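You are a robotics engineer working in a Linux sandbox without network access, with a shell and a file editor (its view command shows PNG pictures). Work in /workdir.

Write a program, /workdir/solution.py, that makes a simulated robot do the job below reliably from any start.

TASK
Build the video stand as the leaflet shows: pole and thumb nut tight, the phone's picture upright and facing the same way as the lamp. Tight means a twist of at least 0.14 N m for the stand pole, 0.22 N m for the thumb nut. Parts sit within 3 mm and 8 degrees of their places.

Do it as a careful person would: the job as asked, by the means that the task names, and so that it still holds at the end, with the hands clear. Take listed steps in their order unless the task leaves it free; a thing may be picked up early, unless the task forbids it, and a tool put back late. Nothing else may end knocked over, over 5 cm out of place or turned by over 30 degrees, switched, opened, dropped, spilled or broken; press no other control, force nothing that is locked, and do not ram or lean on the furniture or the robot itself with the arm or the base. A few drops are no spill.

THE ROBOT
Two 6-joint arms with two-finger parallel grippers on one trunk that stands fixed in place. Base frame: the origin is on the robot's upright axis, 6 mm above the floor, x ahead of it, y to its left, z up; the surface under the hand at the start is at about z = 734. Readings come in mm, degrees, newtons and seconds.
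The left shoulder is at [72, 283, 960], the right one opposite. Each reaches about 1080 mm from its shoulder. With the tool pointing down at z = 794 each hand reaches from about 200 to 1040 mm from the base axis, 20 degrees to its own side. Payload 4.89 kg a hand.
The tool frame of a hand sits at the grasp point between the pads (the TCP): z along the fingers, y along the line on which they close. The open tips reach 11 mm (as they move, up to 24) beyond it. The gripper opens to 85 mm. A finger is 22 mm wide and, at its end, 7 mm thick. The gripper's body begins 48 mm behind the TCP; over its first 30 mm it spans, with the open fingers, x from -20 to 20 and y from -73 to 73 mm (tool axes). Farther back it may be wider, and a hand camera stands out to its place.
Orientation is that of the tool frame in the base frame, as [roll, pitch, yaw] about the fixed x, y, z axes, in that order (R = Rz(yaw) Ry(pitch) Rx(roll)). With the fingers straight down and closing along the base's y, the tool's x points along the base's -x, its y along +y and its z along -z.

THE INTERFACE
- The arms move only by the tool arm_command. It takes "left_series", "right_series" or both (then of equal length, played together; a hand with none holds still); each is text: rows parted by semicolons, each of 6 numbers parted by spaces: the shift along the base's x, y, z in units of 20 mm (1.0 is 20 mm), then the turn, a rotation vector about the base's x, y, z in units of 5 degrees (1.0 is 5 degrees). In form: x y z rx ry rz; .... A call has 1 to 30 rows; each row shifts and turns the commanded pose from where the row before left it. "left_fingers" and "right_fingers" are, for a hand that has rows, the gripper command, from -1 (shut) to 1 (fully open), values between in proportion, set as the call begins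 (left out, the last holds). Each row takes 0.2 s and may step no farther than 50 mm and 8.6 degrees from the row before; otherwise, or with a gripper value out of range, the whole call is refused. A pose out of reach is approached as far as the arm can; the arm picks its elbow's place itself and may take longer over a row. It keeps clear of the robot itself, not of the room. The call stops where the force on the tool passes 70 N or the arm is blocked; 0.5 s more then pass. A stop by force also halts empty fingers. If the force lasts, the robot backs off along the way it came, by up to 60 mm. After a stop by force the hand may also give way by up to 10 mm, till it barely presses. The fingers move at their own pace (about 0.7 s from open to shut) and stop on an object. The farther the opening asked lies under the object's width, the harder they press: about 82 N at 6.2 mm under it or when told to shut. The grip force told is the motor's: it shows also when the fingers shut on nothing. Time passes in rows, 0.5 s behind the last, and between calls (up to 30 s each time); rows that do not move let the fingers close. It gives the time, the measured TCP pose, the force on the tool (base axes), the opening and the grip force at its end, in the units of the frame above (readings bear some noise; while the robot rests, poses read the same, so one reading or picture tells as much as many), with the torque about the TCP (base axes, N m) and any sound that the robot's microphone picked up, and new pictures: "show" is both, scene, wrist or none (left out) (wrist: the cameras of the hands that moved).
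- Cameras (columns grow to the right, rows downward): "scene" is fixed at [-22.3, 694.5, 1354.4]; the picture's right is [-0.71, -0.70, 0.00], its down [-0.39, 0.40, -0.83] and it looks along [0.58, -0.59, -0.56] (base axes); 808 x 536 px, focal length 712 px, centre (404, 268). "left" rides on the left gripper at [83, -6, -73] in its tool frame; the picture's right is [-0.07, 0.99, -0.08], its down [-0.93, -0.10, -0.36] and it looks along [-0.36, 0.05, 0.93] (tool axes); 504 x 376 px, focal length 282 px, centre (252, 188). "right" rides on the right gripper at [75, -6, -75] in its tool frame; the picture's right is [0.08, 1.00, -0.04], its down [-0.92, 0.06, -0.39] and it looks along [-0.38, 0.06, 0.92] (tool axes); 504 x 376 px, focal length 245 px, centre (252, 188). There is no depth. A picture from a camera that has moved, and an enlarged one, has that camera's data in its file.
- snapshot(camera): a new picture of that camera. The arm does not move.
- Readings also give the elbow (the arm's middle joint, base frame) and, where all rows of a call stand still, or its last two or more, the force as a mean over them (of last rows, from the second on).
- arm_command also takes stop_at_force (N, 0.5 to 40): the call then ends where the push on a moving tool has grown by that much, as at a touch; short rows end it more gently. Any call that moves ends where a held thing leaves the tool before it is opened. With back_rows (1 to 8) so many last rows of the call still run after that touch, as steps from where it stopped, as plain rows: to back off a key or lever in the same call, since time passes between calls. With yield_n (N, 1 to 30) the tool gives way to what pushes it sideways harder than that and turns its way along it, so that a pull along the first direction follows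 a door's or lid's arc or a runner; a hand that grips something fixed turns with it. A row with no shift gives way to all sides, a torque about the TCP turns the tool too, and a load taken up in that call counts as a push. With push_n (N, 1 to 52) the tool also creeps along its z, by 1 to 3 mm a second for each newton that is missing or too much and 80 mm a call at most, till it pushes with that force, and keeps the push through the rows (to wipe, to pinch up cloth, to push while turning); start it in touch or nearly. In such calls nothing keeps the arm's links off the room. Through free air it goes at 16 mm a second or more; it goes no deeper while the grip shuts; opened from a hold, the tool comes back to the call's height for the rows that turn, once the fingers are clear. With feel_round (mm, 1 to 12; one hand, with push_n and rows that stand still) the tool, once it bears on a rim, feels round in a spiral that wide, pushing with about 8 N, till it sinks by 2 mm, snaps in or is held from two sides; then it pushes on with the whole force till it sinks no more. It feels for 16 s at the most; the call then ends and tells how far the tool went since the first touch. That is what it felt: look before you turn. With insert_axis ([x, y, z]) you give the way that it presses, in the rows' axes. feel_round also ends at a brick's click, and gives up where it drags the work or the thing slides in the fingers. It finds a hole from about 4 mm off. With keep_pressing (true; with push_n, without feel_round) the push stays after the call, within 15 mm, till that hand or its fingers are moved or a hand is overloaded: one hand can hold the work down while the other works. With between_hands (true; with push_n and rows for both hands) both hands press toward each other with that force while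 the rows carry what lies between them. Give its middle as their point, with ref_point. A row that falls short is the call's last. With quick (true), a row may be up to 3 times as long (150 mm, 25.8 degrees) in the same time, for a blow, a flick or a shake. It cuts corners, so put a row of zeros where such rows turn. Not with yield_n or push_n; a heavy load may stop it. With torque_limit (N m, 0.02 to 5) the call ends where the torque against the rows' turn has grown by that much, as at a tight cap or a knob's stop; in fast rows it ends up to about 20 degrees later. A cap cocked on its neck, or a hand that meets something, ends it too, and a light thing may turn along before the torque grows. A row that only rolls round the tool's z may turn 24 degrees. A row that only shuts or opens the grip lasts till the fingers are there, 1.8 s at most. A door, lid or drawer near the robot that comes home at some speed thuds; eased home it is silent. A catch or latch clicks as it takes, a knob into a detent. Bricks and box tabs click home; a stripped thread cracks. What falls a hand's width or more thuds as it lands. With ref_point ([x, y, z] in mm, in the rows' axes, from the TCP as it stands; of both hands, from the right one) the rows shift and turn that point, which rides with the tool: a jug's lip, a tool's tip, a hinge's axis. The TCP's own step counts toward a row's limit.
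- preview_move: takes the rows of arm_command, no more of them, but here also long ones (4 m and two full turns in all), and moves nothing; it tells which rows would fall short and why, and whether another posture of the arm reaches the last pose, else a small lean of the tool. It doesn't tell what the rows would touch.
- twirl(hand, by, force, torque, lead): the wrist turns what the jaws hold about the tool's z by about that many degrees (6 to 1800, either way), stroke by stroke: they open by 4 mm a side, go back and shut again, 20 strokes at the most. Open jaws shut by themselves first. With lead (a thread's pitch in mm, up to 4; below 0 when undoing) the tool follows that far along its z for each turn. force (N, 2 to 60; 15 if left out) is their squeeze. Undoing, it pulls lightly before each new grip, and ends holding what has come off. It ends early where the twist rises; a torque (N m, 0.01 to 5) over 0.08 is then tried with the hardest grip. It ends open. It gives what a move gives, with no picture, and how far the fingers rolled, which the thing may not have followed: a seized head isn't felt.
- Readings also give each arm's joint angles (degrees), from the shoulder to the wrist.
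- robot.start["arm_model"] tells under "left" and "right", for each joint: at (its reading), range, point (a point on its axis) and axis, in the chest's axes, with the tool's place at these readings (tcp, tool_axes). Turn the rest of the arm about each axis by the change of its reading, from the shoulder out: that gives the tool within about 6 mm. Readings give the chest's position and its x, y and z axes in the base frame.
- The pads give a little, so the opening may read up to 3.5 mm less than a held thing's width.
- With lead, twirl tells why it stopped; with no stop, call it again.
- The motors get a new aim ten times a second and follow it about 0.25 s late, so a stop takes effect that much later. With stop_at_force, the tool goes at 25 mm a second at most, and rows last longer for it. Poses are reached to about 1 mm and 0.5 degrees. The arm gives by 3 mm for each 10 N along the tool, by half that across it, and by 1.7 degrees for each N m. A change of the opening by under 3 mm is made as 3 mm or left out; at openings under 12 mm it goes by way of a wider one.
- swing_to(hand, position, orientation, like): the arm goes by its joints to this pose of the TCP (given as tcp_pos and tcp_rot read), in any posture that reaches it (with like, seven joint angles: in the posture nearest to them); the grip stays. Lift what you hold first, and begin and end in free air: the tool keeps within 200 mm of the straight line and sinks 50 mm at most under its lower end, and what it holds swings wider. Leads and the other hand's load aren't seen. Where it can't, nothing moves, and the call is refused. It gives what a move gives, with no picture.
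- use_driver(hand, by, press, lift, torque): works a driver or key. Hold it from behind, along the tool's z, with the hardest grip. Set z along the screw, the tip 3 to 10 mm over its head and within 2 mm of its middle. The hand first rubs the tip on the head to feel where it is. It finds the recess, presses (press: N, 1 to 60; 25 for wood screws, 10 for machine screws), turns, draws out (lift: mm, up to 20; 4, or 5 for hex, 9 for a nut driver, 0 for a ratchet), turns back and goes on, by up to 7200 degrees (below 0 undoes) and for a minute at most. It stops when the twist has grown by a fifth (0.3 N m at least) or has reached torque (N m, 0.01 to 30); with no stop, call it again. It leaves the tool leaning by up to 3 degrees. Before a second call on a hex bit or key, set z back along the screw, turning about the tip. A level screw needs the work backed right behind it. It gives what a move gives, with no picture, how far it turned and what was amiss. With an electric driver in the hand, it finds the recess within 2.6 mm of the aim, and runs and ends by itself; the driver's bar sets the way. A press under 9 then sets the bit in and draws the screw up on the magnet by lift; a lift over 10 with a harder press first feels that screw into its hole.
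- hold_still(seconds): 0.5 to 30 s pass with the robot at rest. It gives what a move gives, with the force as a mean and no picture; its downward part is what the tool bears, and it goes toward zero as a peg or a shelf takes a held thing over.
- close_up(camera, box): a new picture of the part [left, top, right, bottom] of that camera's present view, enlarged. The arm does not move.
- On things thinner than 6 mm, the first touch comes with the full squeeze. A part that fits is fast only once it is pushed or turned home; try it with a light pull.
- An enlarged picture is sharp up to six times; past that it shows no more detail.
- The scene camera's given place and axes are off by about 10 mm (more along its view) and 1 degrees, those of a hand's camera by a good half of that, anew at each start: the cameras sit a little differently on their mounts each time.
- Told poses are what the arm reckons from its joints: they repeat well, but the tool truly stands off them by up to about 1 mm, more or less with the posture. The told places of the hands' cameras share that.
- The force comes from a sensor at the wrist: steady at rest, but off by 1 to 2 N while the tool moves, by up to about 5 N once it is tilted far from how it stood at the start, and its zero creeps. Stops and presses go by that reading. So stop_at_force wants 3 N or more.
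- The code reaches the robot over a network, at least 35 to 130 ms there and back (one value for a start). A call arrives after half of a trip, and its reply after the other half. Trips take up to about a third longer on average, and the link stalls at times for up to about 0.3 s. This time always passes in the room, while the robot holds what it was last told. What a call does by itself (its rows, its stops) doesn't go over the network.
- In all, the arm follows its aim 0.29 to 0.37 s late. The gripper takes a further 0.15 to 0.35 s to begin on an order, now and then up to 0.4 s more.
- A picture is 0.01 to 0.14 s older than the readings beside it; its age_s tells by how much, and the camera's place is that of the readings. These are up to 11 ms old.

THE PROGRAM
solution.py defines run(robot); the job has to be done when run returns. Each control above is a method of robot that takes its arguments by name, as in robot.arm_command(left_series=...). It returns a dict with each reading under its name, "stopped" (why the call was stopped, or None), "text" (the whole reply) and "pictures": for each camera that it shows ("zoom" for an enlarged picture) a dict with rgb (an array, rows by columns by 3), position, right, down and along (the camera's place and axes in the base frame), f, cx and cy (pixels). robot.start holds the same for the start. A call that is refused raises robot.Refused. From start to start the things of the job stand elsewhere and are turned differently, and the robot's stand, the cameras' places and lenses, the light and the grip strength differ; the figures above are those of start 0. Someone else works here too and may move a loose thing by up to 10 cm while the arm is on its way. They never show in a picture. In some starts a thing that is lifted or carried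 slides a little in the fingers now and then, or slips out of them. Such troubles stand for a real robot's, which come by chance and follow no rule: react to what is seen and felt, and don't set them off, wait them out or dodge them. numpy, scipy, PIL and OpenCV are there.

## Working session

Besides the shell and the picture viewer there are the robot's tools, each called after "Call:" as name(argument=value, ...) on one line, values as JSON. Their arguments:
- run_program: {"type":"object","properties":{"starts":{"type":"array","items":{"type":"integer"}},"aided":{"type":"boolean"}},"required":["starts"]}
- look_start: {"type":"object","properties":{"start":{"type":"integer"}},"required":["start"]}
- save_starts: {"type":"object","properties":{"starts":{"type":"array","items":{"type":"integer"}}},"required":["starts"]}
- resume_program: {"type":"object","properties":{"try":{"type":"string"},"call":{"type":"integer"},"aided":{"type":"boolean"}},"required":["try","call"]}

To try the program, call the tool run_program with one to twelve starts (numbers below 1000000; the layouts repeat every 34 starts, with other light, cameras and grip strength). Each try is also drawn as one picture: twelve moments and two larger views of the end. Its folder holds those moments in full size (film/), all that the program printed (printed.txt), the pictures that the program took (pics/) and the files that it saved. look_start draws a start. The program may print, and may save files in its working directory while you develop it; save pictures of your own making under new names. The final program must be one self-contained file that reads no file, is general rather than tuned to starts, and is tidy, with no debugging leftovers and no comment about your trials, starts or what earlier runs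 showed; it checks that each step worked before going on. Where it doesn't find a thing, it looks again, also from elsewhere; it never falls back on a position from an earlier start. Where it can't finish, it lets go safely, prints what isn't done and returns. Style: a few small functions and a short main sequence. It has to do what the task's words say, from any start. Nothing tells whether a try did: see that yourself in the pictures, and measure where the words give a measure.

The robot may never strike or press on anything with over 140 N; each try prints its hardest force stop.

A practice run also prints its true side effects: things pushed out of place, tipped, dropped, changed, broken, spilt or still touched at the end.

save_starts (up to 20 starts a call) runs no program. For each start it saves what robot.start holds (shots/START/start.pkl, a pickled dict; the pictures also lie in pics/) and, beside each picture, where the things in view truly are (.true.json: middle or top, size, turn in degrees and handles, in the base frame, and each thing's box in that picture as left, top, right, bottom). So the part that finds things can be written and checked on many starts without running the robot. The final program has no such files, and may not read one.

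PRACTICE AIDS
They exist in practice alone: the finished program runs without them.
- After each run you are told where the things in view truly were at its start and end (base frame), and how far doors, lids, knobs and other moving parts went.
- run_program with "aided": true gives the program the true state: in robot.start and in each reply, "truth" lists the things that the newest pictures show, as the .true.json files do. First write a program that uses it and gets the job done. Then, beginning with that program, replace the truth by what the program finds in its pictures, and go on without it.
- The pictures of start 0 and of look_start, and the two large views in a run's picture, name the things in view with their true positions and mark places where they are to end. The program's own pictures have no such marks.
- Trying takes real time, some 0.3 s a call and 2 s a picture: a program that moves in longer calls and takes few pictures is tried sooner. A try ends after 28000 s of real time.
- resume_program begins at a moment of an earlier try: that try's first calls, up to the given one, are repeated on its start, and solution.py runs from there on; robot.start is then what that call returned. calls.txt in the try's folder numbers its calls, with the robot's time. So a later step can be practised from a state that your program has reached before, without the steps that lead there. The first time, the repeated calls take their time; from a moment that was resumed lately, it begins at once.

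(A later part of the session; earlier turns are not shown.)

View /workdir/view/f7.png

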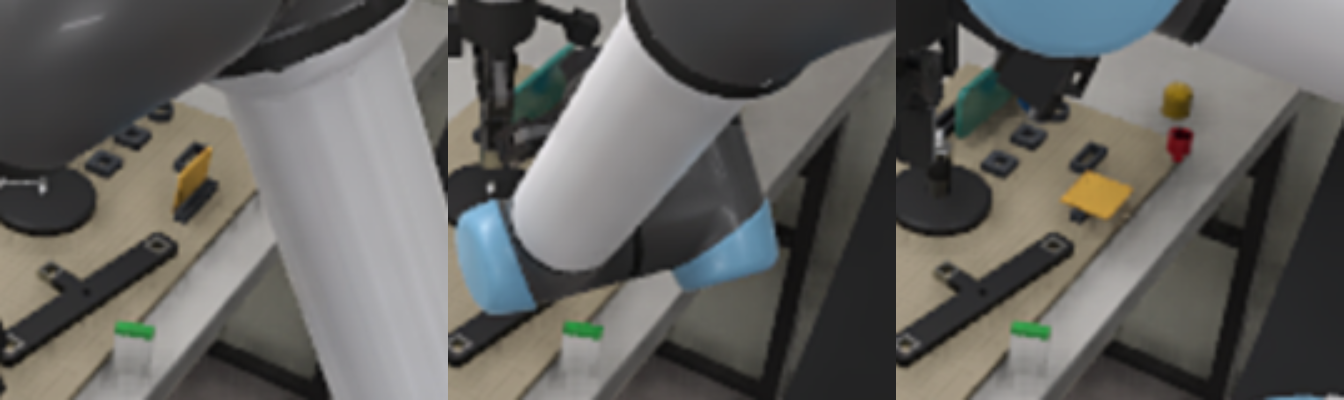

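```bash
cd /workdir && wc -l src/*.py && cat src/c_arm.py
```

```text
  198 src/a_geometry.py
  152 src/b_parts.py
  176 src/c_arm.py
  283 src/d_vision.py
  187 src/e_bench.py
  215 src/f_search.py
  187 src/g_plan.py
  224 src/h_handle.py
  157 src/i_main.py
 1779 total
# ---------------------------------------------------------------- the arms

OPEN = 85
LINK_RADIUS = 62
PARKS = (330, 340, 1180), (330, 390, 1340), (640, 400, 1220)
GIVE = 0.3      # how far the arm gives for each newton along the tool


def tip_reach(opening):
    """How far the finger tips reach beyond the TCP; they swing forward as they shut."""
    return np.sqrt(57 ** 2 - (opening / 2 - 5.2) ** 2) - 32.3


@lru_cache(maxsize=None)
def hand_shape(*openings):
    """The room that the hand takes, in the tool frame, as its fingers move between these openings."""
    def finger(opening):
        y, z = opening / 2, tip_reach(opening)
        return [np.r_[box(11, (y, y + 7), (z - 38, z - 3)), box(8, (y, y + 7), (z - 38, z))],
                box(8, (y + 7, y + 14), (z - 38, z - 5)),
                np.r_[box(20, (y + 1, y + 18), (z - 52, z - 36)), box(15, (y + 1, y + 34), (z - 58, z - 42)),
                      box(20, (y / 3, 57 + y / 2), (-90, -66))]]
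    links = [np.vstack(corners) for corners in zip(*map(finger, openings))]
    body = [box(22, 44, (-100, -46)), rod((42, -310), (42, -96))[::4], box((-58, -30), 22, (-122, -76)),
            box((64, 106), 25, (-122, -74)), box((30, 80), 15, (-130, -102))]
    return Shape(*[(DARK, corners) for corners in links + [link * (1, -1, 1) for link in links] + body])


def camera_pose(picture):
    axes = np.array([picture["right"], picture["down"], picture["along"]]).T
    return pose(picture["position"], Rotation.from_matrix(axes).as_rotvec(degrees=True))


class Arm:
    def __init__(self, robot, side):
        start = robot.start
        self.robot, self.side, self.sign = robot, side, 1 if side == "left" else -1
        self.model = {key: np.array(value, float) for key, value in start["arm_model"][side].items()}
        self.chest = pose(start["chest position"])
        self.aim = None             # the commanded pose, from which the next rows count
        self.load = None            # the thing in the fingers
        self.hold = None            # its pose in the tool frame
        self.grip = 0               # the opening at which the fingers met it
        self.source = None          # its pose at that time
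        self.first_hold = None      # the same in the tool frame
        self.barred = []            # poses that are not to be tried again
        self.read(start)
        self.parks = [pose(np.multiply(place, (1, self.sign, 1)), Y * 180) for place in PARKS]
        self.parked_links = [self.links(joints) for joints in map(self.solve, self.parks) if joints is not None]
        self.mount = inv(self.tool) @ camera_pose(start["pictures"][side])
        self.focal = start["pictures"][side]["f"]
        self.mount_error = np.eye(4)
        self.white = None           # the camera's colour cast

    @property
    def hand(self):
        return hand_shape(round(self.opening))

    @property
    def busy(self):
        return self.load is not None

    @property
    def eye(self):
        return (self.tool @ self.mount)[:3, 3]

    @property
    def roll(self):
        """The wrist's angle, counted about the tool's z."""
        return self.joints[6] * np.sign(self.model["axis"][6] @ self.model["tool_axes"][2])

    @property
    def bodies(self):
        """The hand and its load, each with its frame on the tool."""
        return [(self.hand, np.eye(4))] + ([(self.load.shape, inv(self.tool) @ self.load.frame)] if self.load else [])

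    def read(self, reply):
        position, angles, joints, self.force, self.moment, self.opening = (reply[f"{self.side}_{key}"] for key in (
            "tcp_pos", "tcp_rot", "joint angles", "wrist_force", "moment", "opening"))
        self.tool = pose(position, Rotation.from_euler("xyz", angles, degrees=True).as_rotvec(degrees=True))
        self.joints = np.array(joints)
        if self.aim is None or reply["stopped"] or not self.near(self.aim):
            self.aim = self.tool
        if self.load:
            self.load.pose = self.tool @ self.hold
            if self.opening < max(self.grip - 3.7, 0.4 * self.grip):
                lost, self.load = self.load, None
                raise Setback(f"the {lost.name} slipped out of the fingers")
        return reply

    def near(self, goal):
        return alike(self.tool, goal, 4, 2)

    def avoids(self, goal):
        return any(alike(goal, barred, 45, 12) for barred in self.barred)

    def follow(self, poses, opening=None, **options):
        """Runs the tool through these poses, a row each; tells why it was stopped, if it was."""
        if opening is not None:
            options[f"{self.side}_fingers"] = float(np.clip(2 * opening / OPEN - 1, -1, 1))
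        for first in range(0, len(poses), 30):
            part = poses[first:first + 30]
            rows = [np.r_[(b[:3, 3] - a[:3, 3]) / 20, turn_between(a, b) / 5] for a, b in zip([self.aim] + part, part)]
            series = "; ".join(" ".join(f"{value:.5f}" for value in row) for row in rows)
            self.aim = part[-1]
            reply = self.read(self.robot.arm_command(**{f"{self.side}_series": series}, **options))
            if self.aim is not part[-1] or "push_n" in options:
                self.aim = self.tool
                break
        return reply["stopped"]

    def move(self, goal, step=45, **options):
        return self.follow(line(self.aim, goal, step) + [goal], **options)

    def reach(self, goal, **options):
        """Moves to the goal and, unless stopped, takes up what the joints' play leaves of the way."""
        for _ in range(0 if self.move(goal, **options) else 3):
            left = (goal - self.tool)[:3, 3]
            if alike(self.tool, goal, 10, 3) and norm(left * (1, 1, 0.3)) > 0.35:
                self.move(pose(0.8 * left) @ self.aim)

    def fingers(self, opening):
        return self.follow([self.aim], opening)

    def take(self, part, hold):
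        self.load, self.hold, self.grip, self.source, self.first_hold = part, hold, self.opening, part.pose, hold

    def ease(self):
        """Takes off what is left of a downward push."""
        self.move(pose(Z * GIVE * self.force[2]) @ self.aim)
        self.aim = self.tool

    def forward(self, joints):
        """The tool's pose, and a point on each joint's axis with that axis."""
        frame, points, axes = self.chest, [], []
        for point, axis, angle in zip(self.model["point"], self.model["axis"], joints - self.model["at"]):
            points.append(put(frame, point))
            axes.append(frame[:3, :3] @ axis)
            joint = pose(point, axis * angle)
            joint[:3, 3] -= joint[:3, :3] @ point
            frame = frame @ joint
        tool = frame @ pose(self.model["tcp"])
        tool[:3, :3] = tool[:3, :3] @ self.model["tool_axes"].T
        return tool, np.array(points), np.array(axes)

    def solve(self, goal, seed=None):
        """Joint angles that reach the goal in the arm's usual posture, well within their ranges, or None."""
        joints = np.array(self.model["at"] if seed is None else seed)
        for _ in range(25):
            tool, points, axes = self.forward(joints)
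            error = np.r_[goal[:3, 3] - tool[:3, 3], 300 * cv2.Rodrigues(goal[:3, :3] @ tool[:3, :3].T)[0][:, 0]]
            if norm(error) < 1:
                if seed is None:
                    joints[6] = (joints[6] + 180) % 360 - 180
                low, high = self.model["range"].T
                within = ((joints > low + 7) & (joints < high - 7)) | (low == high)
                return joints if within.all() and 20 < joints[5] < 160 and joints[3] > 15 else None
            jacobian = np.r_[np.cross(axes, tool[:3, 3] - points).T, 300 * axes.T]
            step = np.degrees(np.linalg.solve(jacobian.T @ jacobian + 10 * np.eye(7), jacobian.T @ error))
            joints += step * min(1, 30 / np.abs(step).max())
        return None

    def can_yield(self, other, tool, joints):
        """Whether this arm can be parked clear of the other one in that pose."""
        return any(min(other.hand.gap(put(inv(tool), balls)).min(), cdist(other.links(joints), balls).min() - LINK_RADIUS)
                   > LINK_RADIUS + 18 for balls in self.parked_links)

    def links(self, joints):
        """Centres of balls that cover the arm from the shoulder to the wrist."""
        _, points, axes = self.forward(joints)
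        shoulder, elbow, wrist, knuckle = points[[1, 3, 4, 5]]
        beside = elbow + axes[1] * ((shoulder - elbow) @ axes[1])
        chain = [shoulder, beside, elbow, wrist, knuckle, points[6] + axes[6] * ((knuckle - points[6]) @ axes[6])]
        return np.vstack([np.linspace(a, b, int(norm(b - a) / 45) + 2) for a, b in zip(chain, chain[1:])])
```

```bash
cd /workdir && cat src/e_bench.py
```

```text
# ---------------------------------------------------------------- moving about and looking

TABLE_ABOUT = 734
DETOURS = (0, 0), (0, 50), (60, 0), (0, 110), (130, 0), (0, 190), (70, 140), (0, 280), (180, 180)     # back and up
MARGIN = 25             # the room that a hand keeps on its way, where it can
CAMERA_SLANT = 25       # between a camera's axis and its tool's


def vantages(arm, target, bearings, slants, distances):
    """Tool poses from which the camera looks at the target along a bearing, slanted from the plumb line."""
    camera = arm.mount @ arm.mount_error
    for distance, slant, bearing, side in product(distances, slants, bearings, (1, -1)):
        tool = pose(turn=Z * (bearing + 90 - 90 * side)) @ pose(turn=Y * (180 + CAMERA_SLANT - side * slant))
        yield pose(target - put(tool @ camera, distance * Z)) @ tool


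class Space:
    """The free room among the table, some things and, if given, the other arm."""

    def __init__(self, bench, things, other=None):
        self.bench = bench
        bodies = [(thing.shape, thing.frame) for thing in things] + ([(other.hand, other.tool)] if other else [])
        points = np.vstack([put(frame, shape.cloud) for shape, frame in bodies])
        self.points = points[bench.height(points) > 1]
        self.tree = KDTree(self.points)
        self.balls = other.links(other.joints) if other else np.zeros((1, 3))

    def beside(self, shape, frame):
        """The least gap between a body and anything that stands on the table."""
        near = self.points[self.tree.query_ball_point(put(frame, shape.middle), shape.radius + 30)]
        return min(shape.gap(put(inv(frame), near)).min(initial=99), shape.gap(put(inv(frame), self.balls)).min() - LINK_RADIUS)

    def under(self, shape, frame):
        return self.bench.height(put(frame, shape.corners)).min()

    def round_hand(self, arm, tool):
        return min(gap(shape, tool @ frame) for shape, frame in arm.bodies for gap in (self.beside, self.under))

    def round_links(self, arm, joints):
        """The least gap round the arm's links, which also keep to the robot's front and the board's surroundings."""
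        balls = arm.links(joints)
        gaps = [self.tree.query(balls, distance_upper_bound=200)[0], self.bench.height(balls),
                cdist(balls, self.balls).min(1) - LINK_RADIUS,
                np.maximum(norm(balls[:, :2], axis=1) - 110, balls[:, 2] - arm.chest[2, 3] - 60)]
        if self.bench.board.pose is not None:
            local = put(inv(self.bench.board.pose), balls)
            gaps += [BOARD_HALF[0] + 380 - np.abs(local[:, 0]), BOARD_HALF[1] + 350 - local[:, 1]]
        return np.min(gaps) - LINK_RADIUS


class Bench:
    """The robot and what it knows of the things before it."""

    def __init__(self, robot):
        self.robot = robot
        self.arms = [Arm(robot, "left"), Arm(robot, "right")]
        self.board, self.leaflet, self.parts = Thing("work board", BOARD), Thing("leaflet", LEAFLET), kit()

    def other(self, arm):
        return self.arms[arm is self.arms[0]]

    def things(self, *but):
        """The things whose places are known."""
        return [thing for thing in (self.board, self.leaflet, *self.parts) if thing.pose is not None and thing not in but]

    def stand(self, first):
        """All that is built so far, beginning with this part of it."""
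        return [first] + [part for part in self.parts if part.fitted and part is not first]

    def height(self, points):
        """How high each point is over the board or the table."""
        if self.board.pose is None:
            return points[..., 2] - TABLE_ABOUT - BOARD_TOP
        local = put(inv(self.board.frame), points)
        return (local[..., 2] - BOARD_TOP * (np.abs(local[..., :2]) < BOARD_HALF - 0.5).all(-1)) * self.board.size

    def ground(self, points):
        """The places on the board or the table right under the points."""
        return points - self.height(points)[..., None] * Z

    def route(self, arm, goal, other=None, margin=MARGIN):
        """Poses that take the hand to the goal, round whatever is in the way, or None."""
        end = arm.solve(goal)
        if end is None or arm.avoids(goal):
            return None
        space = Space(self, self.things(arm.load), other)
        ends = [(tool, space.round_hand(arm, tool)) for tool in (arm.aim, goal)]
        if ends[1][1] < 1 or space.round_links(arm, end) < 15:
            return None

        def wanted(tool):
            return min(margin, *(room - 2 + max(0, norm((tool - at)[:3, 3]) - 80) / 5 for at, room in ends))

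        def free(stations, least=-np.inf):
            return all(space.round_hand(arm, tool) >= max(least, wanted(tool))
                       for a, b in pairwise(stations) for tool in line(a, b, 25))

        def ways_out(tool, joints):
            outs = [pose(Z * up) @ tool @ pose(-Z * back) for back, up in DETOURS]
            return [(rank, out, arm.solve(out, joints) if rank else joints) for rank, out in enumerate(outs) if free([tool, out])]
        pairs = sorted(product(ways_out(arm.aim, arm.joints), ways_out(goal, end)), key=lambda pair: pair[0][0] + pair[1][0])
        for least, ((_, rise, first), (_, sink, last)) in product((12, 2), pairs):
            if first is not None and last is not None:
                swing = np.linspace(first, last, int(np.abs(last - first).max() / 3) + 2)
                stations = [rise, *(arm.forward(joints)[0] for joints in swing[1:-1]), sink]
                if all(space.round_links(arm, joints) > 15 for joints in swing[:0:-3]) and free([rise] + stations, least):
                    return line(arm.aim, rise) + in_rows(stations) + line(sink, goal)
        return None

    def travel(self, arm, goals, margin=MARGIN):
        """Takes the hand to the first of the goals that it can get to, coming back from the others; an idle arm makes way."""
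        other = self.other(arm)
        for goal in goals:
            route = self.route(arm, goal, other, margin)
            if not route and not other.busy and self.route(arm, goal, None, margin):
                route = first_of(self.park(other, [place]) and self.route(arm, goal, other, margin) for place in other.parks)
            if route:
                start = arm.aim
                arm.follow(route)
                self.settle()
                if arm.near(goal):
                    return True
                arm.barred.append(goal)
                got = np.argmin([norm((tool - arm.tool)[:3, 3]) + 5 * norm(turn_between(tool, arm.tool)) for tool in route])
                arm.follow([tool for a, b in pairwise([arm.aim, *route[:got][::-1], start, start]) for tool in line(a, b)])
        return False

    def go(self, arm, goal):
        if not (self.travel(arm, [goal]) or self.travel(arm, [goal], MARGIN / 3)):
            self.get_clear(arm)
            if not self.travel(arm, [goal], MARGIN / 3):
                arm.barred.append(goal)
                raise Setback(f"the {arm.side} hand found no way to its goal")

    def get_clear(self, arm):
        """Feels its way up into free air, sideways first if something is above the hand or its load."""
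        space = Space(self, self.things(arm.load), self.other(arm))

        def way(shift):
            return [pose(shift) @ arm.aim, pose(shift + 100 * Z) @ arm.aim]

        def worth(shift):
            rooms = [space.round_hand(arm, tool) for a, b in pairwise([arm.aim, *way(shift)]) for tool in line(a, b, 15)]
            return min(15, *rooms) + np.clip(rooms, 0, 25).mean() / 10 - norm(shift) / 100
        shifts = [put(pose(turn=Z * bearing), X * length) for length in (50, 100, 160) for bearing in range(0, 360, 30)]
        for tool in way(max([0 * X, *shifts], key=worth)):
            if arm.move(tool, step=5, stop_at_force=6):
                break

    def set_fingers(self, arm, opening):
        """Sets the empty hand's opening, rising first where it lacks the room."""
        if abs(opening - arm.opening) > 2:
            if Space(self, self.things(), self.other(arm)).beside(hand_shape(opening), arm.tool) < 2:
                self.park(arm)
            arm.fingers(opening)

    def park(self, arm, places=None):
        route = first_of(self.route(arm, place, self.other(arm)) for place in places or arm.parks)
        if route and not arm.near(route[-1]):
            arm.follow(route + route[-1:])
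        return bool(route)

    def settle(self):
        reply = self.robot.hold_still(seconds=0.5)
        for arm in self.arms:
            arm.read(reply)

    def picture(self, arm, centre, half):
        corners = np.r_[centre - half, centre + half].clip(0, np.tile(PICTURE, 2))
        return self.robot.close_up(camera=arm.side, box=corners.tolist())["pictures"]["zoom"]

    def wide_view(self, arm, distance):
        """All that the camera sees, in four enlarged tiles."""
        tiles = [[self.picture(arm, PICTURE * (x, y) / 4, PICTURE / 4) for y in (1, 3)] for x in (1, 3)]
        image = joined(*(joined(upper["rgb"], lower["rgb"]).swapaxes(0, 1) for upper, lower in tiles)).swapaxes(0, 1)
        if arm.white is None:
            arm.white = colour_cast(image)
        return View(arm, tiles[0][0], image, distance, [(each.hand, each.tool) for each in self.arms])

    def close_view(self, arm, target, span):
        """An enlarged picture of so many mm round the target."""
        local = put(inv(arm.tool @ arm.mount @ arm.mount_error), target)
        half = np.clip(span / local[2] * arm.focal / PICTURE[1], 1 / 6, 1) * PICTURE / 2
        picture = self.picture(arm, np.clip(local[:2] / local[2] * arm.focal + PICTURE / 2, half, PICTURE - half), half)
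        return View(arm, picture, picture["rgb"], local[2], [(each.hand, each.tool) for each in self.arms])
```

```bash
cd /workdir && cat src/f_search.py src/g_plan.py
```

```text
# ---------------------------------------------------------------- finding things

LIKELY = 0.25       # the least likeness at which a thing counts as seen
SURE = 0.38         # the likeness from which no better pose is sought
WORK_AREA = (-480, -220), (480, 290)
ROUNDS = (8, 6, 4, 3, 2, 1.5)


def find_board(bench):
    """A first pose of the board, from the beige that the cameras see from high up; gives the views that this took."""
    xs, ys = np.mgrid[100:1000:3, -600:600:3]
    plane, views = np.dstack([xs, ys, np.full(xs.shape, TABLE_ABOUT + BOARD_TOP)]), []
    for ahead, aside in (580, 180), (430, 220), (700, 300):
        for arm in bench.arms:
            target = np.array([ahead, aside * arm.sign, TABLE_ABOUT])
            bench.travel(arm, vantages(arm, target, (0,), (5, 15), (560, 500, 450)))
            views.append(bench.wide_view(arm, 500))
        beige = sum(view.sample(BEIGE, view.project(plane)).astype(int) for view in views) > 0
        labels = ndimage.label(ndimage.binary_opening(beige, iterations=3))[0]
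        sizes = np.bincount(labels[labels > 0], minlength=1)
        centre, sides, yaw = cv2.minAreaRect(plane[sizes[labels] > sizes.max() / 5][:, :2].astype(np.float32))
        if np.allclose(sorted(sides, reverse=True), 2 * BOARD_HALF, rtol=0.2):
            yaw = (yaw + 90 * (sides[0] < sides[1])) % 180 - 180
            bench.board.pose, bench.board.size = pose((*centre, TABLE_ABOUT), Z * yaw), max(sides) / 2 / BOARD_HALF[0]
            return views
    raise Setback("the work board is nowhere to be seen")


def sweep(bench, bearings):
    """Wide views of each half of the board and the table round it."""
    views = []
    for arm in bench.arms:
        bench.park(bench.other(arm))
        target, distance = put(bench.board.pose, np.array([-200 * arm.sign, 15, 0])), 1.5 * arm.focal
        for bearing in np.multiply(bearings, -arm.sign) + heading(bench.board.pose) + 90:
            if bench.travel(arm, vantages(arm, target, (bearing,), (27, 18, 9), (distance, distance + 50))):
                views.append(bench.wide_view(arm, distance))
    return views


def calibrate(bench, views):
    """Finds the board, the size of the set and how the cameras truly sit on the hands."""
    outline = replace(bench.board, kind=BOARD_OUTLINE)
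    fit([[outline]], views, [], (30, 24, 18, 12, 8), calibrate=True)
    bench.board = replace(outline, kind=BOARD)
    fit([[bench.board]], views, [], (8, 6, 6, 4, 4, 3, 2, 1.5), calibrate=True)
    for part in bench.parts:
        part.size = bench.board.size


def grid_over(bench, low, high):
    """Points over a stretch of the table, given by two corners in the board's frame."""
    points = np.moveaxis(np.mgrid[low[0]:high[0]:3, low[1]:high[1]:3, 0:1], 0, -1)
    return bench.ground(put(bench.board.pose, points)) + np.arange(3, 72, 3)[:, None] * Z


def flipped(thing, turn):
    return replace(thing, pose=turned(thing.pose, thing.pose[:3, :3] @ turn, thing.middle))


def settled(bench, views, guess):
    """The guess fitted to the pictures, in its tilt unless another is clearly better, with its likeness."""
    kept, free, others = replace(guess), replace(guess), bench.things()
    return best_first([(fit([[kept]], views, others, ROUNDS, level=[kept])[0], kept),
                       (fit([[free]], views, others, ROUNDS[:3] + ROUNDS)[0] - 0.04, free)])[0]


def bettered(settle, score, thing):
    """A poor match, settled anew from poses round about it, since what has fallen may lean anyhow."""
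    best = score, thing
    for angle in (25, 42, 16) if score < SURE else ():
        axes, last = (X, Y, Z, -X, -Y, -Z), best[1]
        guessed = [flipped(last, turn) for turn in (*np.multiply(axes, angle), *thing.kind.twins)]
        guessed += [replace(last, pose=last.pose @ pose(12 * axis)) for axis in axes]
        best = best_first([best, *map(settle, guessed)])[0]
    return best if best[0] > max(score, LIKELY) + 0.05 else (score, thing)


def rough_match(bench, thing, blob, views):
    """The quick score of the thing in the blob, with the best guesses at its pose and the views that show it."""
    middle = blob.mean(0)
    views = [view for view in views if view.shows(middle[None], [])[0]]
    views = sorted(views, key=lambda view: norm(view.eye - middle) / view.focal)[:5]
    places = thinned(np.unique(bench.ground(blob).round(), axis=0), 500)
    ranked = best_first(guess for tilt in thing.kind.rests for guess in guesses(thing, tilt, views, places))
    return ranked[0][0] / (len(views) + 1), [guess for score, guess in ranked[:4] if score > 0], views


def match(bench, views, guess):
    """The guess fitted to the views, with its likeness; that is less if it floats or is sunk in."""
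    score, thing = settled(bench, views, guess)
    return score * (1 - 0.3 * ramp(abs(bench.height(put(thing.frame, thing.shape.corners)).min()), 4, 10)), thing


def search(bench, wanted, views, grid):
    """Gives a pose to each missing one of the wanted things that the views show, from the largest to the smallest."""
    wanted = [thing for thing in wanted if thing.pose is None]
    chosen = {colour: coloured(colour, views, grid) for colour in {thing.shape.colours[0] for thing in wanted}}
    for thing in sorted(wanted, key=lambda thing: -thing.shape.radius):
        colour, length = thing.shape.colours[0], extent(thing.shape.hulls[0].points)
        large = [blob for blob in blobs(colour, views, grid, chosen[colour], bench.things()) if extent(blob) > 0.35 * length]
        rough = best_first(rough_match(bench, thing, blob, views) for blob in large[:12])
        if found := [(*match(bench, near, guess), near) for _, guessed, near in rough[:3] for guess in guessed]:
            score, best, near = best_first(found)[0]
            score, best = bettered(partial(match, bench, near), score, best)
            thing.pose = best.pose if score > LIKELY else None


def survey(bench):
    """Finds the board, the leaflet and the parts, looking again from elsewhere while any is missing."""
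    views = find_board(bench) + sweep(bench, (0, 90, 180, -90))
    calibrate(bench, views)
    for bearings in (), (45, -45), (135, -135):
        views += sweep(bench, bearings) if bearings else []
        search(bench, [bench.leaflet], views, grid_over(bench, (-100, 170), (300, 380)))
        search(bench, bench.parts, views, grid_over(bench, *WORK_AREA))
        if all(thing.pose is not None for thing in (bench.leaflet, *bench.parts)):
            break
    fit([[thing] for thing in bench.things(bench.leaflet)], views, bench.things(), (3, 2, 1.5), True, level=bench.parts)


def go_and_see(bench, arm, points, eyes, slants, distance, share=0.55):
    """Takes the hand's camera to where it sees that share of the points, from another side than those eyes do."""
    middle, other = points.mean(0), bench.other(arm)
    bodies = [(thing.shape, thing.frame) for thing in bench.things()
              if thing.shape.gap(put(inv(thing.frame), points)).max() > 1] + [(other.hand, other.tool)]

    def good(tool):
        eye = (tool @ arm.mount)[:3, 3]
        return (all(45 < angle_between(eye - middle, taken - middle) < 140 for taken in eyes)
                and in_sight(points, eye, bodies).mean() > share)
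    bearings = np.multiply((-45, -15, -75, 15, -105, 45, -135, 90, 135, 180), arm.sign)
    bench.set_fingers(arm, OPEN)
    return bench.travel(arm, filter(good, vantages(arm, middle, bearings, slants, (distance, distance + 90))))


def close_views(bench, thing):
    """Two enlarged views of the thing from different sides, by the nearer hand if it can."""
    views, points, radius = [], put(thing.frame, thinned(thing.shape.cloud, 60)), thing.shape.radius
    for arm in sorted(bench.arms, key=lambda arm: -arm.sign * thing.middle[1]):
        while len(views) < 2 and not arm.busy and go_and_see(
                bench, arm, points, [view.eye for view in views], (50, 30), 170 + radius):
            views.append(bench.close_view(arm, thing.middle, 2 * radius + 40))
    return views


def phone_marks(bench, phone, views):
    """How well the phone's faces bear out its pose.

    Its picture has a warm sky over dark hills, and its green back has two lenses in an upper corner.
    """
    def warmth(xs, side, z):
        points, seen = put(phone.frame, np.array([(x, 4.3 * side, z) for x in xs])), []
        for view in views:
            if unit(view.eye - phone.middle) @ phone.pose[:3, 1] * side > 0.2:
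                columns, rows = view.project(points[view.shows(points, bench.things(bench.parts[-1]))]).round().astype(int).T
                seen += [(red - green) / (red + green) for red, green, _ in view.blurred(0.8)[rows, columns] + 10.0]
        return np.mean(seen) if seen else np.nan
    sky, hills = (warmth((-52, -36, 36, 52), -1, z) for z in (50, 14))
    lenses, blank, back = warmth((-52, -36), 1, 50), warmth((-15, 36, 52), 1, 50), warmth((-40, 0, 40), 1, 32)
    return np.nansum([sky, sky - hills, -back, lenses - blank, 0.03 * phone.pose[2, 2]])


def sight(bench, thing, least):
    """Measures the thing's pose from near by and gives the views; where it isn't there, its place is forgotten."""
    views = close_views(bench, thing)
    settle = partial(settled, bench, views)
    score, best = bettered(settle, *best_first(settle(flipped(thing, turn)) for turn in (0 * Z, *thing.kind.twins))[0])
    if thing.kind is PHONE:
        best = max((flipped(best, axis * 180) for axis in (0 * Z, Z, X, Y)), key=lambda way: phone_marks(bench, way, views))
    thing.pose = best.pose if score > least else None
    return views


def locate(bench, thing):
    """Sights the thing; where it is no longer in its place, searches for it from ever new sides and on its seat.

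    The diffuser's ends look alike: where it has toppled, the lower one is that which is nearer to where it stood.
    """
    last = bench.board.pose if thing.pose is None else thing.pose
    for attempt in range(7):
        if attempt == 2 and thing.parent and thing.parent.fitted:
            thing.pose = pose(Z * 3) @ thing.seats()[0]
        if thing.pose is None:
            search(bench, [thing], sweep(bench, np.array([0, 100, -100]) + 25 * attempt), grid_over(bench, *WORK_AREA))
        views = [] if thing.pose is None else sight(bench, thing, LIKELY - 0.01 * attempt)
        if thing.pose is not None:
            if thing.kind is DIFFUSER and abs(thing.pose[2, 2]) < 0.7:
                thing.pose = min(thing.pose, flipped(thing, X * 180).pose, key=lambda way: norm((way - last)[:2, 3]))
            return views
        for view in views:
            view.arm.barred.append(view.told @ inv(view.arm.mount))
    raise Setback(f"the {thing.name} is nowhere to be seen")


def locate_bar(bench, bar):
    """Measures the stand's place and turn by its bar; tells whether that is still about where it was."""
    views, axle = close_views(bench, bar), bar.pose[:3, 3]
    spin = max(range(-80, 81, 2), key=lambda spin: sum(
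        view.agreement(replace(bar, pose=turned(bar.pose, Z * spin, axle)), axle[None], axle) for view in views) - abs(spin) / 20)
    for part in bench.stand(bar):
        part.pose = turned(part.pose, Z * spin, axle)
    return fit([bench.stand(bar)], views, bench.things(), ROUNDS, level=[bar])[0] > LIKELY


def locate_stand(bench):
    """Measures where the foot is by now, with all that is fitted to it."""
    foot, pole, bar, *_ = bench.parts
    if bar.fitted and locate_bar(bench, bar):
        return
    locate(bench, foot)
    for part in bench.stand(foot)[:0:-1]:
        part.pose = pose((pole.seats()[0] - pole.pose)[:3, 3]) @ part.pose
    if bar.fitted:
        locate_bar(bench, bar)
# ---------------------------------------------------------------- choosing a grip

APPROACH = 35       # the straight last stretch to a grip, and the first one away from it
MEETING = 500, 0, 1060      # where one hand passes a part to the other


@dataclass
class Plan:
    arm: Arm
    hold: np.ndarray        # the part's pose in the tool frame
    target: np.ndarray      # the pose that the part is to get
    width: float
    squeeze: float
    cost: float

    @property
    def opening(self):
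        return wide_enough(self.width)


def wide_enough(width):
    return min(round(width) + 10, OPEN)


def lean(tool):
    return angle_between(tool[:3, 2], -Z)


def holds(part, target, most_lean):
    """The ways to hold the part both as it lies and at the target, as (cost, grip, hold); the plainest first."""
    found = []
    for rank, grip in enumerate(part.kind.grips):
        for yaw, flip, pitch, depth in product(grip.yaws, (-90, 90), range(0, 360, 15), grip.depths):
            tool = (pose(np.multiply(grip.point, part.size), X * grip.roll) @ pose(turn=Z * (yaw + flip))
                    @ pose(turn=Y * pitch) @ pose(Z * (depth * part.size - tip_reach(grip.width * part.size))))
            taking, leaving = lean(part.pose @ tool), lean(target @ tool)
            if taking < 70 and leaving < most_lean:
                cost = (taking / 30) ** 2 + (leaving / 30) ** 2 + leaving / 30 + 0.5 * rank + 0.7 * grip.depths.index(depth)
                found.append((cost + 4 * abs((part.pose @ tool)[2, 1]), grip, inv(tool)))
    return sorted(found, key=lambda item: item[0])


def strain(space, arm, hand, tool, lift):
    """The cost of working at this pose: it grows as the room shrinks and the arm twists, and is infinite where it can't."""
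    stations = [tool, tool @ pose(-Z * APPROACH / 2), tool @ pose(-Z * APPROACH), pose(Z * lift) @ tool]
    room = space.beside(hand, tool) if space.under(hand, tool) > 0.8 else 0
    joints = arm.solve(tool) if room > 1 else None
    if joints is None or space.round_links(arm, joints) < 18:
        return np.inf
    room = min(room, *(space.beside(hand, station) for station in stations[1:]))
    for station in stations[2:]:
        there = arm.solve(station, joints) if room > 1 and not arm.avoids(station) else None
        if there is None or not space.bench.other(arm).can_yield(arm, station, there):
            return np.inf
    return 12 / min(room, 12) - 1 + (joints[6] / 150) ** 4 + ((joints[5] - 90) / 60) ** 4 + ramp(-arm.sign * tool[1, 3], -100, 300)


def plans(bench, part, targets, most_lean, start=None):
    """The ways for one hand to take the part from the start to one of the targets, all tilted alike; the best first."""
    space, found, known = Space(bench, bench.things(part)), [], {}
    part = part if start is None else replace(part, pose=start)

    def cost_at(arm, width, tool):
        key = arm.side, width, tuple((tool * (30, 30, 30, 1)).round().ravel())
        if key not in known:
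            known[key] = strain(space, arm, hand_shape(round(width), wide_enough(width)), tool, part.kind.depth + 15)
        return known[key]
    for plain, grip, hold in holds(part, targets[0], most_lean):
        while found and found[0].cost <= plain:
            yield found.pop(0)
        width = grip.width * part.size
        if hand_shape(round(width) + 4).gap(put(hold, part.shape.cloud * part.size)).min() < 0:
            continue
        for arm, target in product(bench.arms, targets):
            cost = plain + cost_at(arm, width, part.pose @ inv(hold))
            if cost < np.inf:
                cost += cost_at(arm, width, target @ inv(hold))
            if cost < np.inf:
                found.append(Plan(arm, hold, target, width, grip.squeeze, cost + norm(turn_between(part.pose, target)) / 900))
        found.sort(key=lambda plan: plan.cost)
    yield from found


def direct_plan(bench, part, seats, start=None):
    """The best way to take the part straight to a seat, or None; what has a thread is held along its axis."""
    return next(plans(bench, part, seats, 3 if part.kind.torque else 50, start), None)


def free_places(bench, part, attitude):
    """Poses for the part, tilted as given, at a few roomy places on the board."""
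    places = put(bench.board.frame, np.mgrid[-280:281:20, -100:101:20, BOARD_TOP:BOARD_TOP + 1].reshape(3, -1).T)
    room = KDTree(Space(bench, bench.things()).points[:, :2]).query(places[:, :2])[0] - part.shape.radius
    worth = room.clip(max=50) - norm(places[:, :2] - (540, part.middle[1] / 2), axis=1) / 12
    chosen = []
    for place in places[np.argsort(-worth)]:
        if len(chosen) < 3 and all(norm(place - other) > 80 for other in chosen):
            chosen.append(place)
    corners = put(attitude, part.shape.corners * part.size)
    underside = np.r_[corners[:, :2].mean(0), corners[:, 2].min()]
    return [pose(place, Z * turn) @ pose(-underside) @ attitude for place in chosen for turn in range(0, 360, 45)]


def moving_plan(bench, part, attitude):
    """A way to set the part down at a roomy place, tilted as given and turned otherwise than it is, or None."""
    targets = [place for place in free_places(bench, part, attitude) if norm(turn_between(part.pose, place)) > 60]
    return next(plans(bench, part, targets, 70), None)


def staging_plan(bench, part, seats, attitude):
    """A way to set the part down, tilted as given, where it can then be taken straight to a seat, or None."""
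    ways = islice(plans(bench, part, free_places(bench, part, attitude), 70), 60)
    firsts = {id(plan.target): plan for plan in reversed(list(ways))}
    return next((plan for plan in sorted(firsts.values(), key=lambda plan: plan.cost)[:6]
                 if direct_plan(bench, part, seats, plan.target)), None)


def share_part(first, second):
    """Whether two hands can hold the part together, and either can come or go meanwhile."""
    a, b = (hand_shape(round(plan.width), plan.opening) for plan in (first, second))
    between = first.hold @ inv(second.hold)
    return first.arm is not second.arm and between[2, 2] < 0.3 and all(
        a.gap(put(pose(Z * leaving) @ between @ pose(-Z * coming), b.cloud)).min() > 4
        for leaving, coming in [(0, 0), (APPROACH, 0), (0, APPROACH)])


def relay_plans(bench, part, seats):
    """A way for one hand to hold the part out, and one for the other to take it from there to a seat, or None."""
    takings = islice(plans(bench, part, [part.pose], 50), 40)
    leavings = [plan for seat in seats[:2] for plan in islice(plans(bench, part, [seat], 3 if part.kind.torque else 20, seat), 20)]
    space = Space(bench, bench.things(part))
    for first, second in sorted(product(takings, leavings), key=lambda pair: pair[0].cost + pair[1].cost):
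        if share_part(first, second):
            a, b = first.hold[2, :3], second.hold[2, :3]
            even = Rotation.align_vectors([Y * first.arm.sign, -Z], [b - a, a + b + 1e-3])[0].as_rotvec(degrees=True)
            for roll in 0, -25, 25:
                meeting = pose(MEETING, Y * roll) @ pose(turn=even) @ pose(-part.shape.middle)
                if all(strain(space, plan.arm, hand_shape(plan.opening), meeting @ inv(plan.hold) @ pose(-Z * back), 0) < 7
                       for plan in (first, second) for back in (0, APPROACH)):
                    return replace(first, target=meeting), second
    return None


def free_shifts(bench, part):
    """The shifts by which the part can slide, clear of other things and of the table's edges; into the most room first."""
    space, points = Space(bench, bench.things(part)), put(part.frame, thinned(part.shape.cloud, 80))
    from_above = KDTree(space.points[:, :2])

    def room(shift):
        inside = BOARD_HALF + (40, 15) - np.abs(put(inv(bench.board.frame), part.middle + shift)[:2] - (0, 35))
        return np.array([*inside, *(gap(part.shape, pose(shift) @ part.frame) for gap in (space.beside, space.under))])

    def cost(shift):
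        drop = (bench.height(points + shift) - bench.height(points)).max()
        return 2 * drop + norm(shift) / 10 - from_above.query((points + shift)[:, :2])[0].clip(max=70).mean()
    least = room(0 * X).clip(max=0) - 1
    shifts = [put(pose(turn=Z * bearing), X * length) for length in (30, 60, 90) for bearing in range(0, 360, 20)]
    return sorted((shift for shift in shifts if all((room(shift * k / 6) > least).all() for k in range(6, 0, -1))), key=cost)


def shoving_plan(bench, part):
    """A way to push the part into more room with the tips of the shut fingers, as (arm, tool, shift), or None."""
    hand, everything, space = hand_shape(0), Space(bench, bench.things()), Space(bench, bench.things(part))
    points, tips = put(part.frame, part.shape.cloud), hand.corners[hand.corners[:, 2] > 0]
    level = points[:, 2].min() + min(5, 0.45 * np.ptp(points[:, 2]))
    for shift in free_shifts(bench, part):
        way, offsets = unit(shift), (points - part.middle) * (1, 1, 0)
        behind = part.middle + way * ((offsets @ way)[norm(np.cross(offsets, way), axis=1) < 12].min() - 14)
        for slant, bearing, roll in product((0, 25, 45, 60), range(0, 360, 30), range(0, 360, 90)):
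            tool = pose(behind, Z * bearing) @ pose(turn=Y * (180 - slant)) @ pose(-Z * tip_reach(0), Z * roll)
            tool[2, 3] += level - put(tool, tips)[:, 2].min()
            if (slant or not roll) and all(space.beside(hand, pose(shift * k / 6) @ tool) > 2 for k in range(7)):
                for arm in bench.arms:
                    if strain(everything, arm, hand, tool, 0) + strain(space, arm, hand, pose(shift) @ tool, 0) < 16:
                        return arm, tool, shift
    return None


def roomiest(bench, bar):
    """The bar's seats that leave the most room over the loose parts, with its front towards the robot if it may be."""
    loose = [(KDTree(put(thing.frame, thing.shape.cloud)[:, :2]), min(thing.shape.radius / 30, 2))
             for thing in bench.things(bench.board, bar) if not thing.fitted]
    outline = np.r_[bar.shape.cloud, CRADLE.shape.cloud + (*BAR_SOCKETS[2], 0)][::9] * bar.size

    def crowding(seat):
        return norm(turn_between(seat, bench.board.pose)) / 300 + sum(
            weight * ramp(tree.query(put(seat, outline)[:, :2])[0].min(), 60, 0) ** 2 for tree, weight in loose)
    return sorted(bar.seats(), key=crowding)[:2]
```

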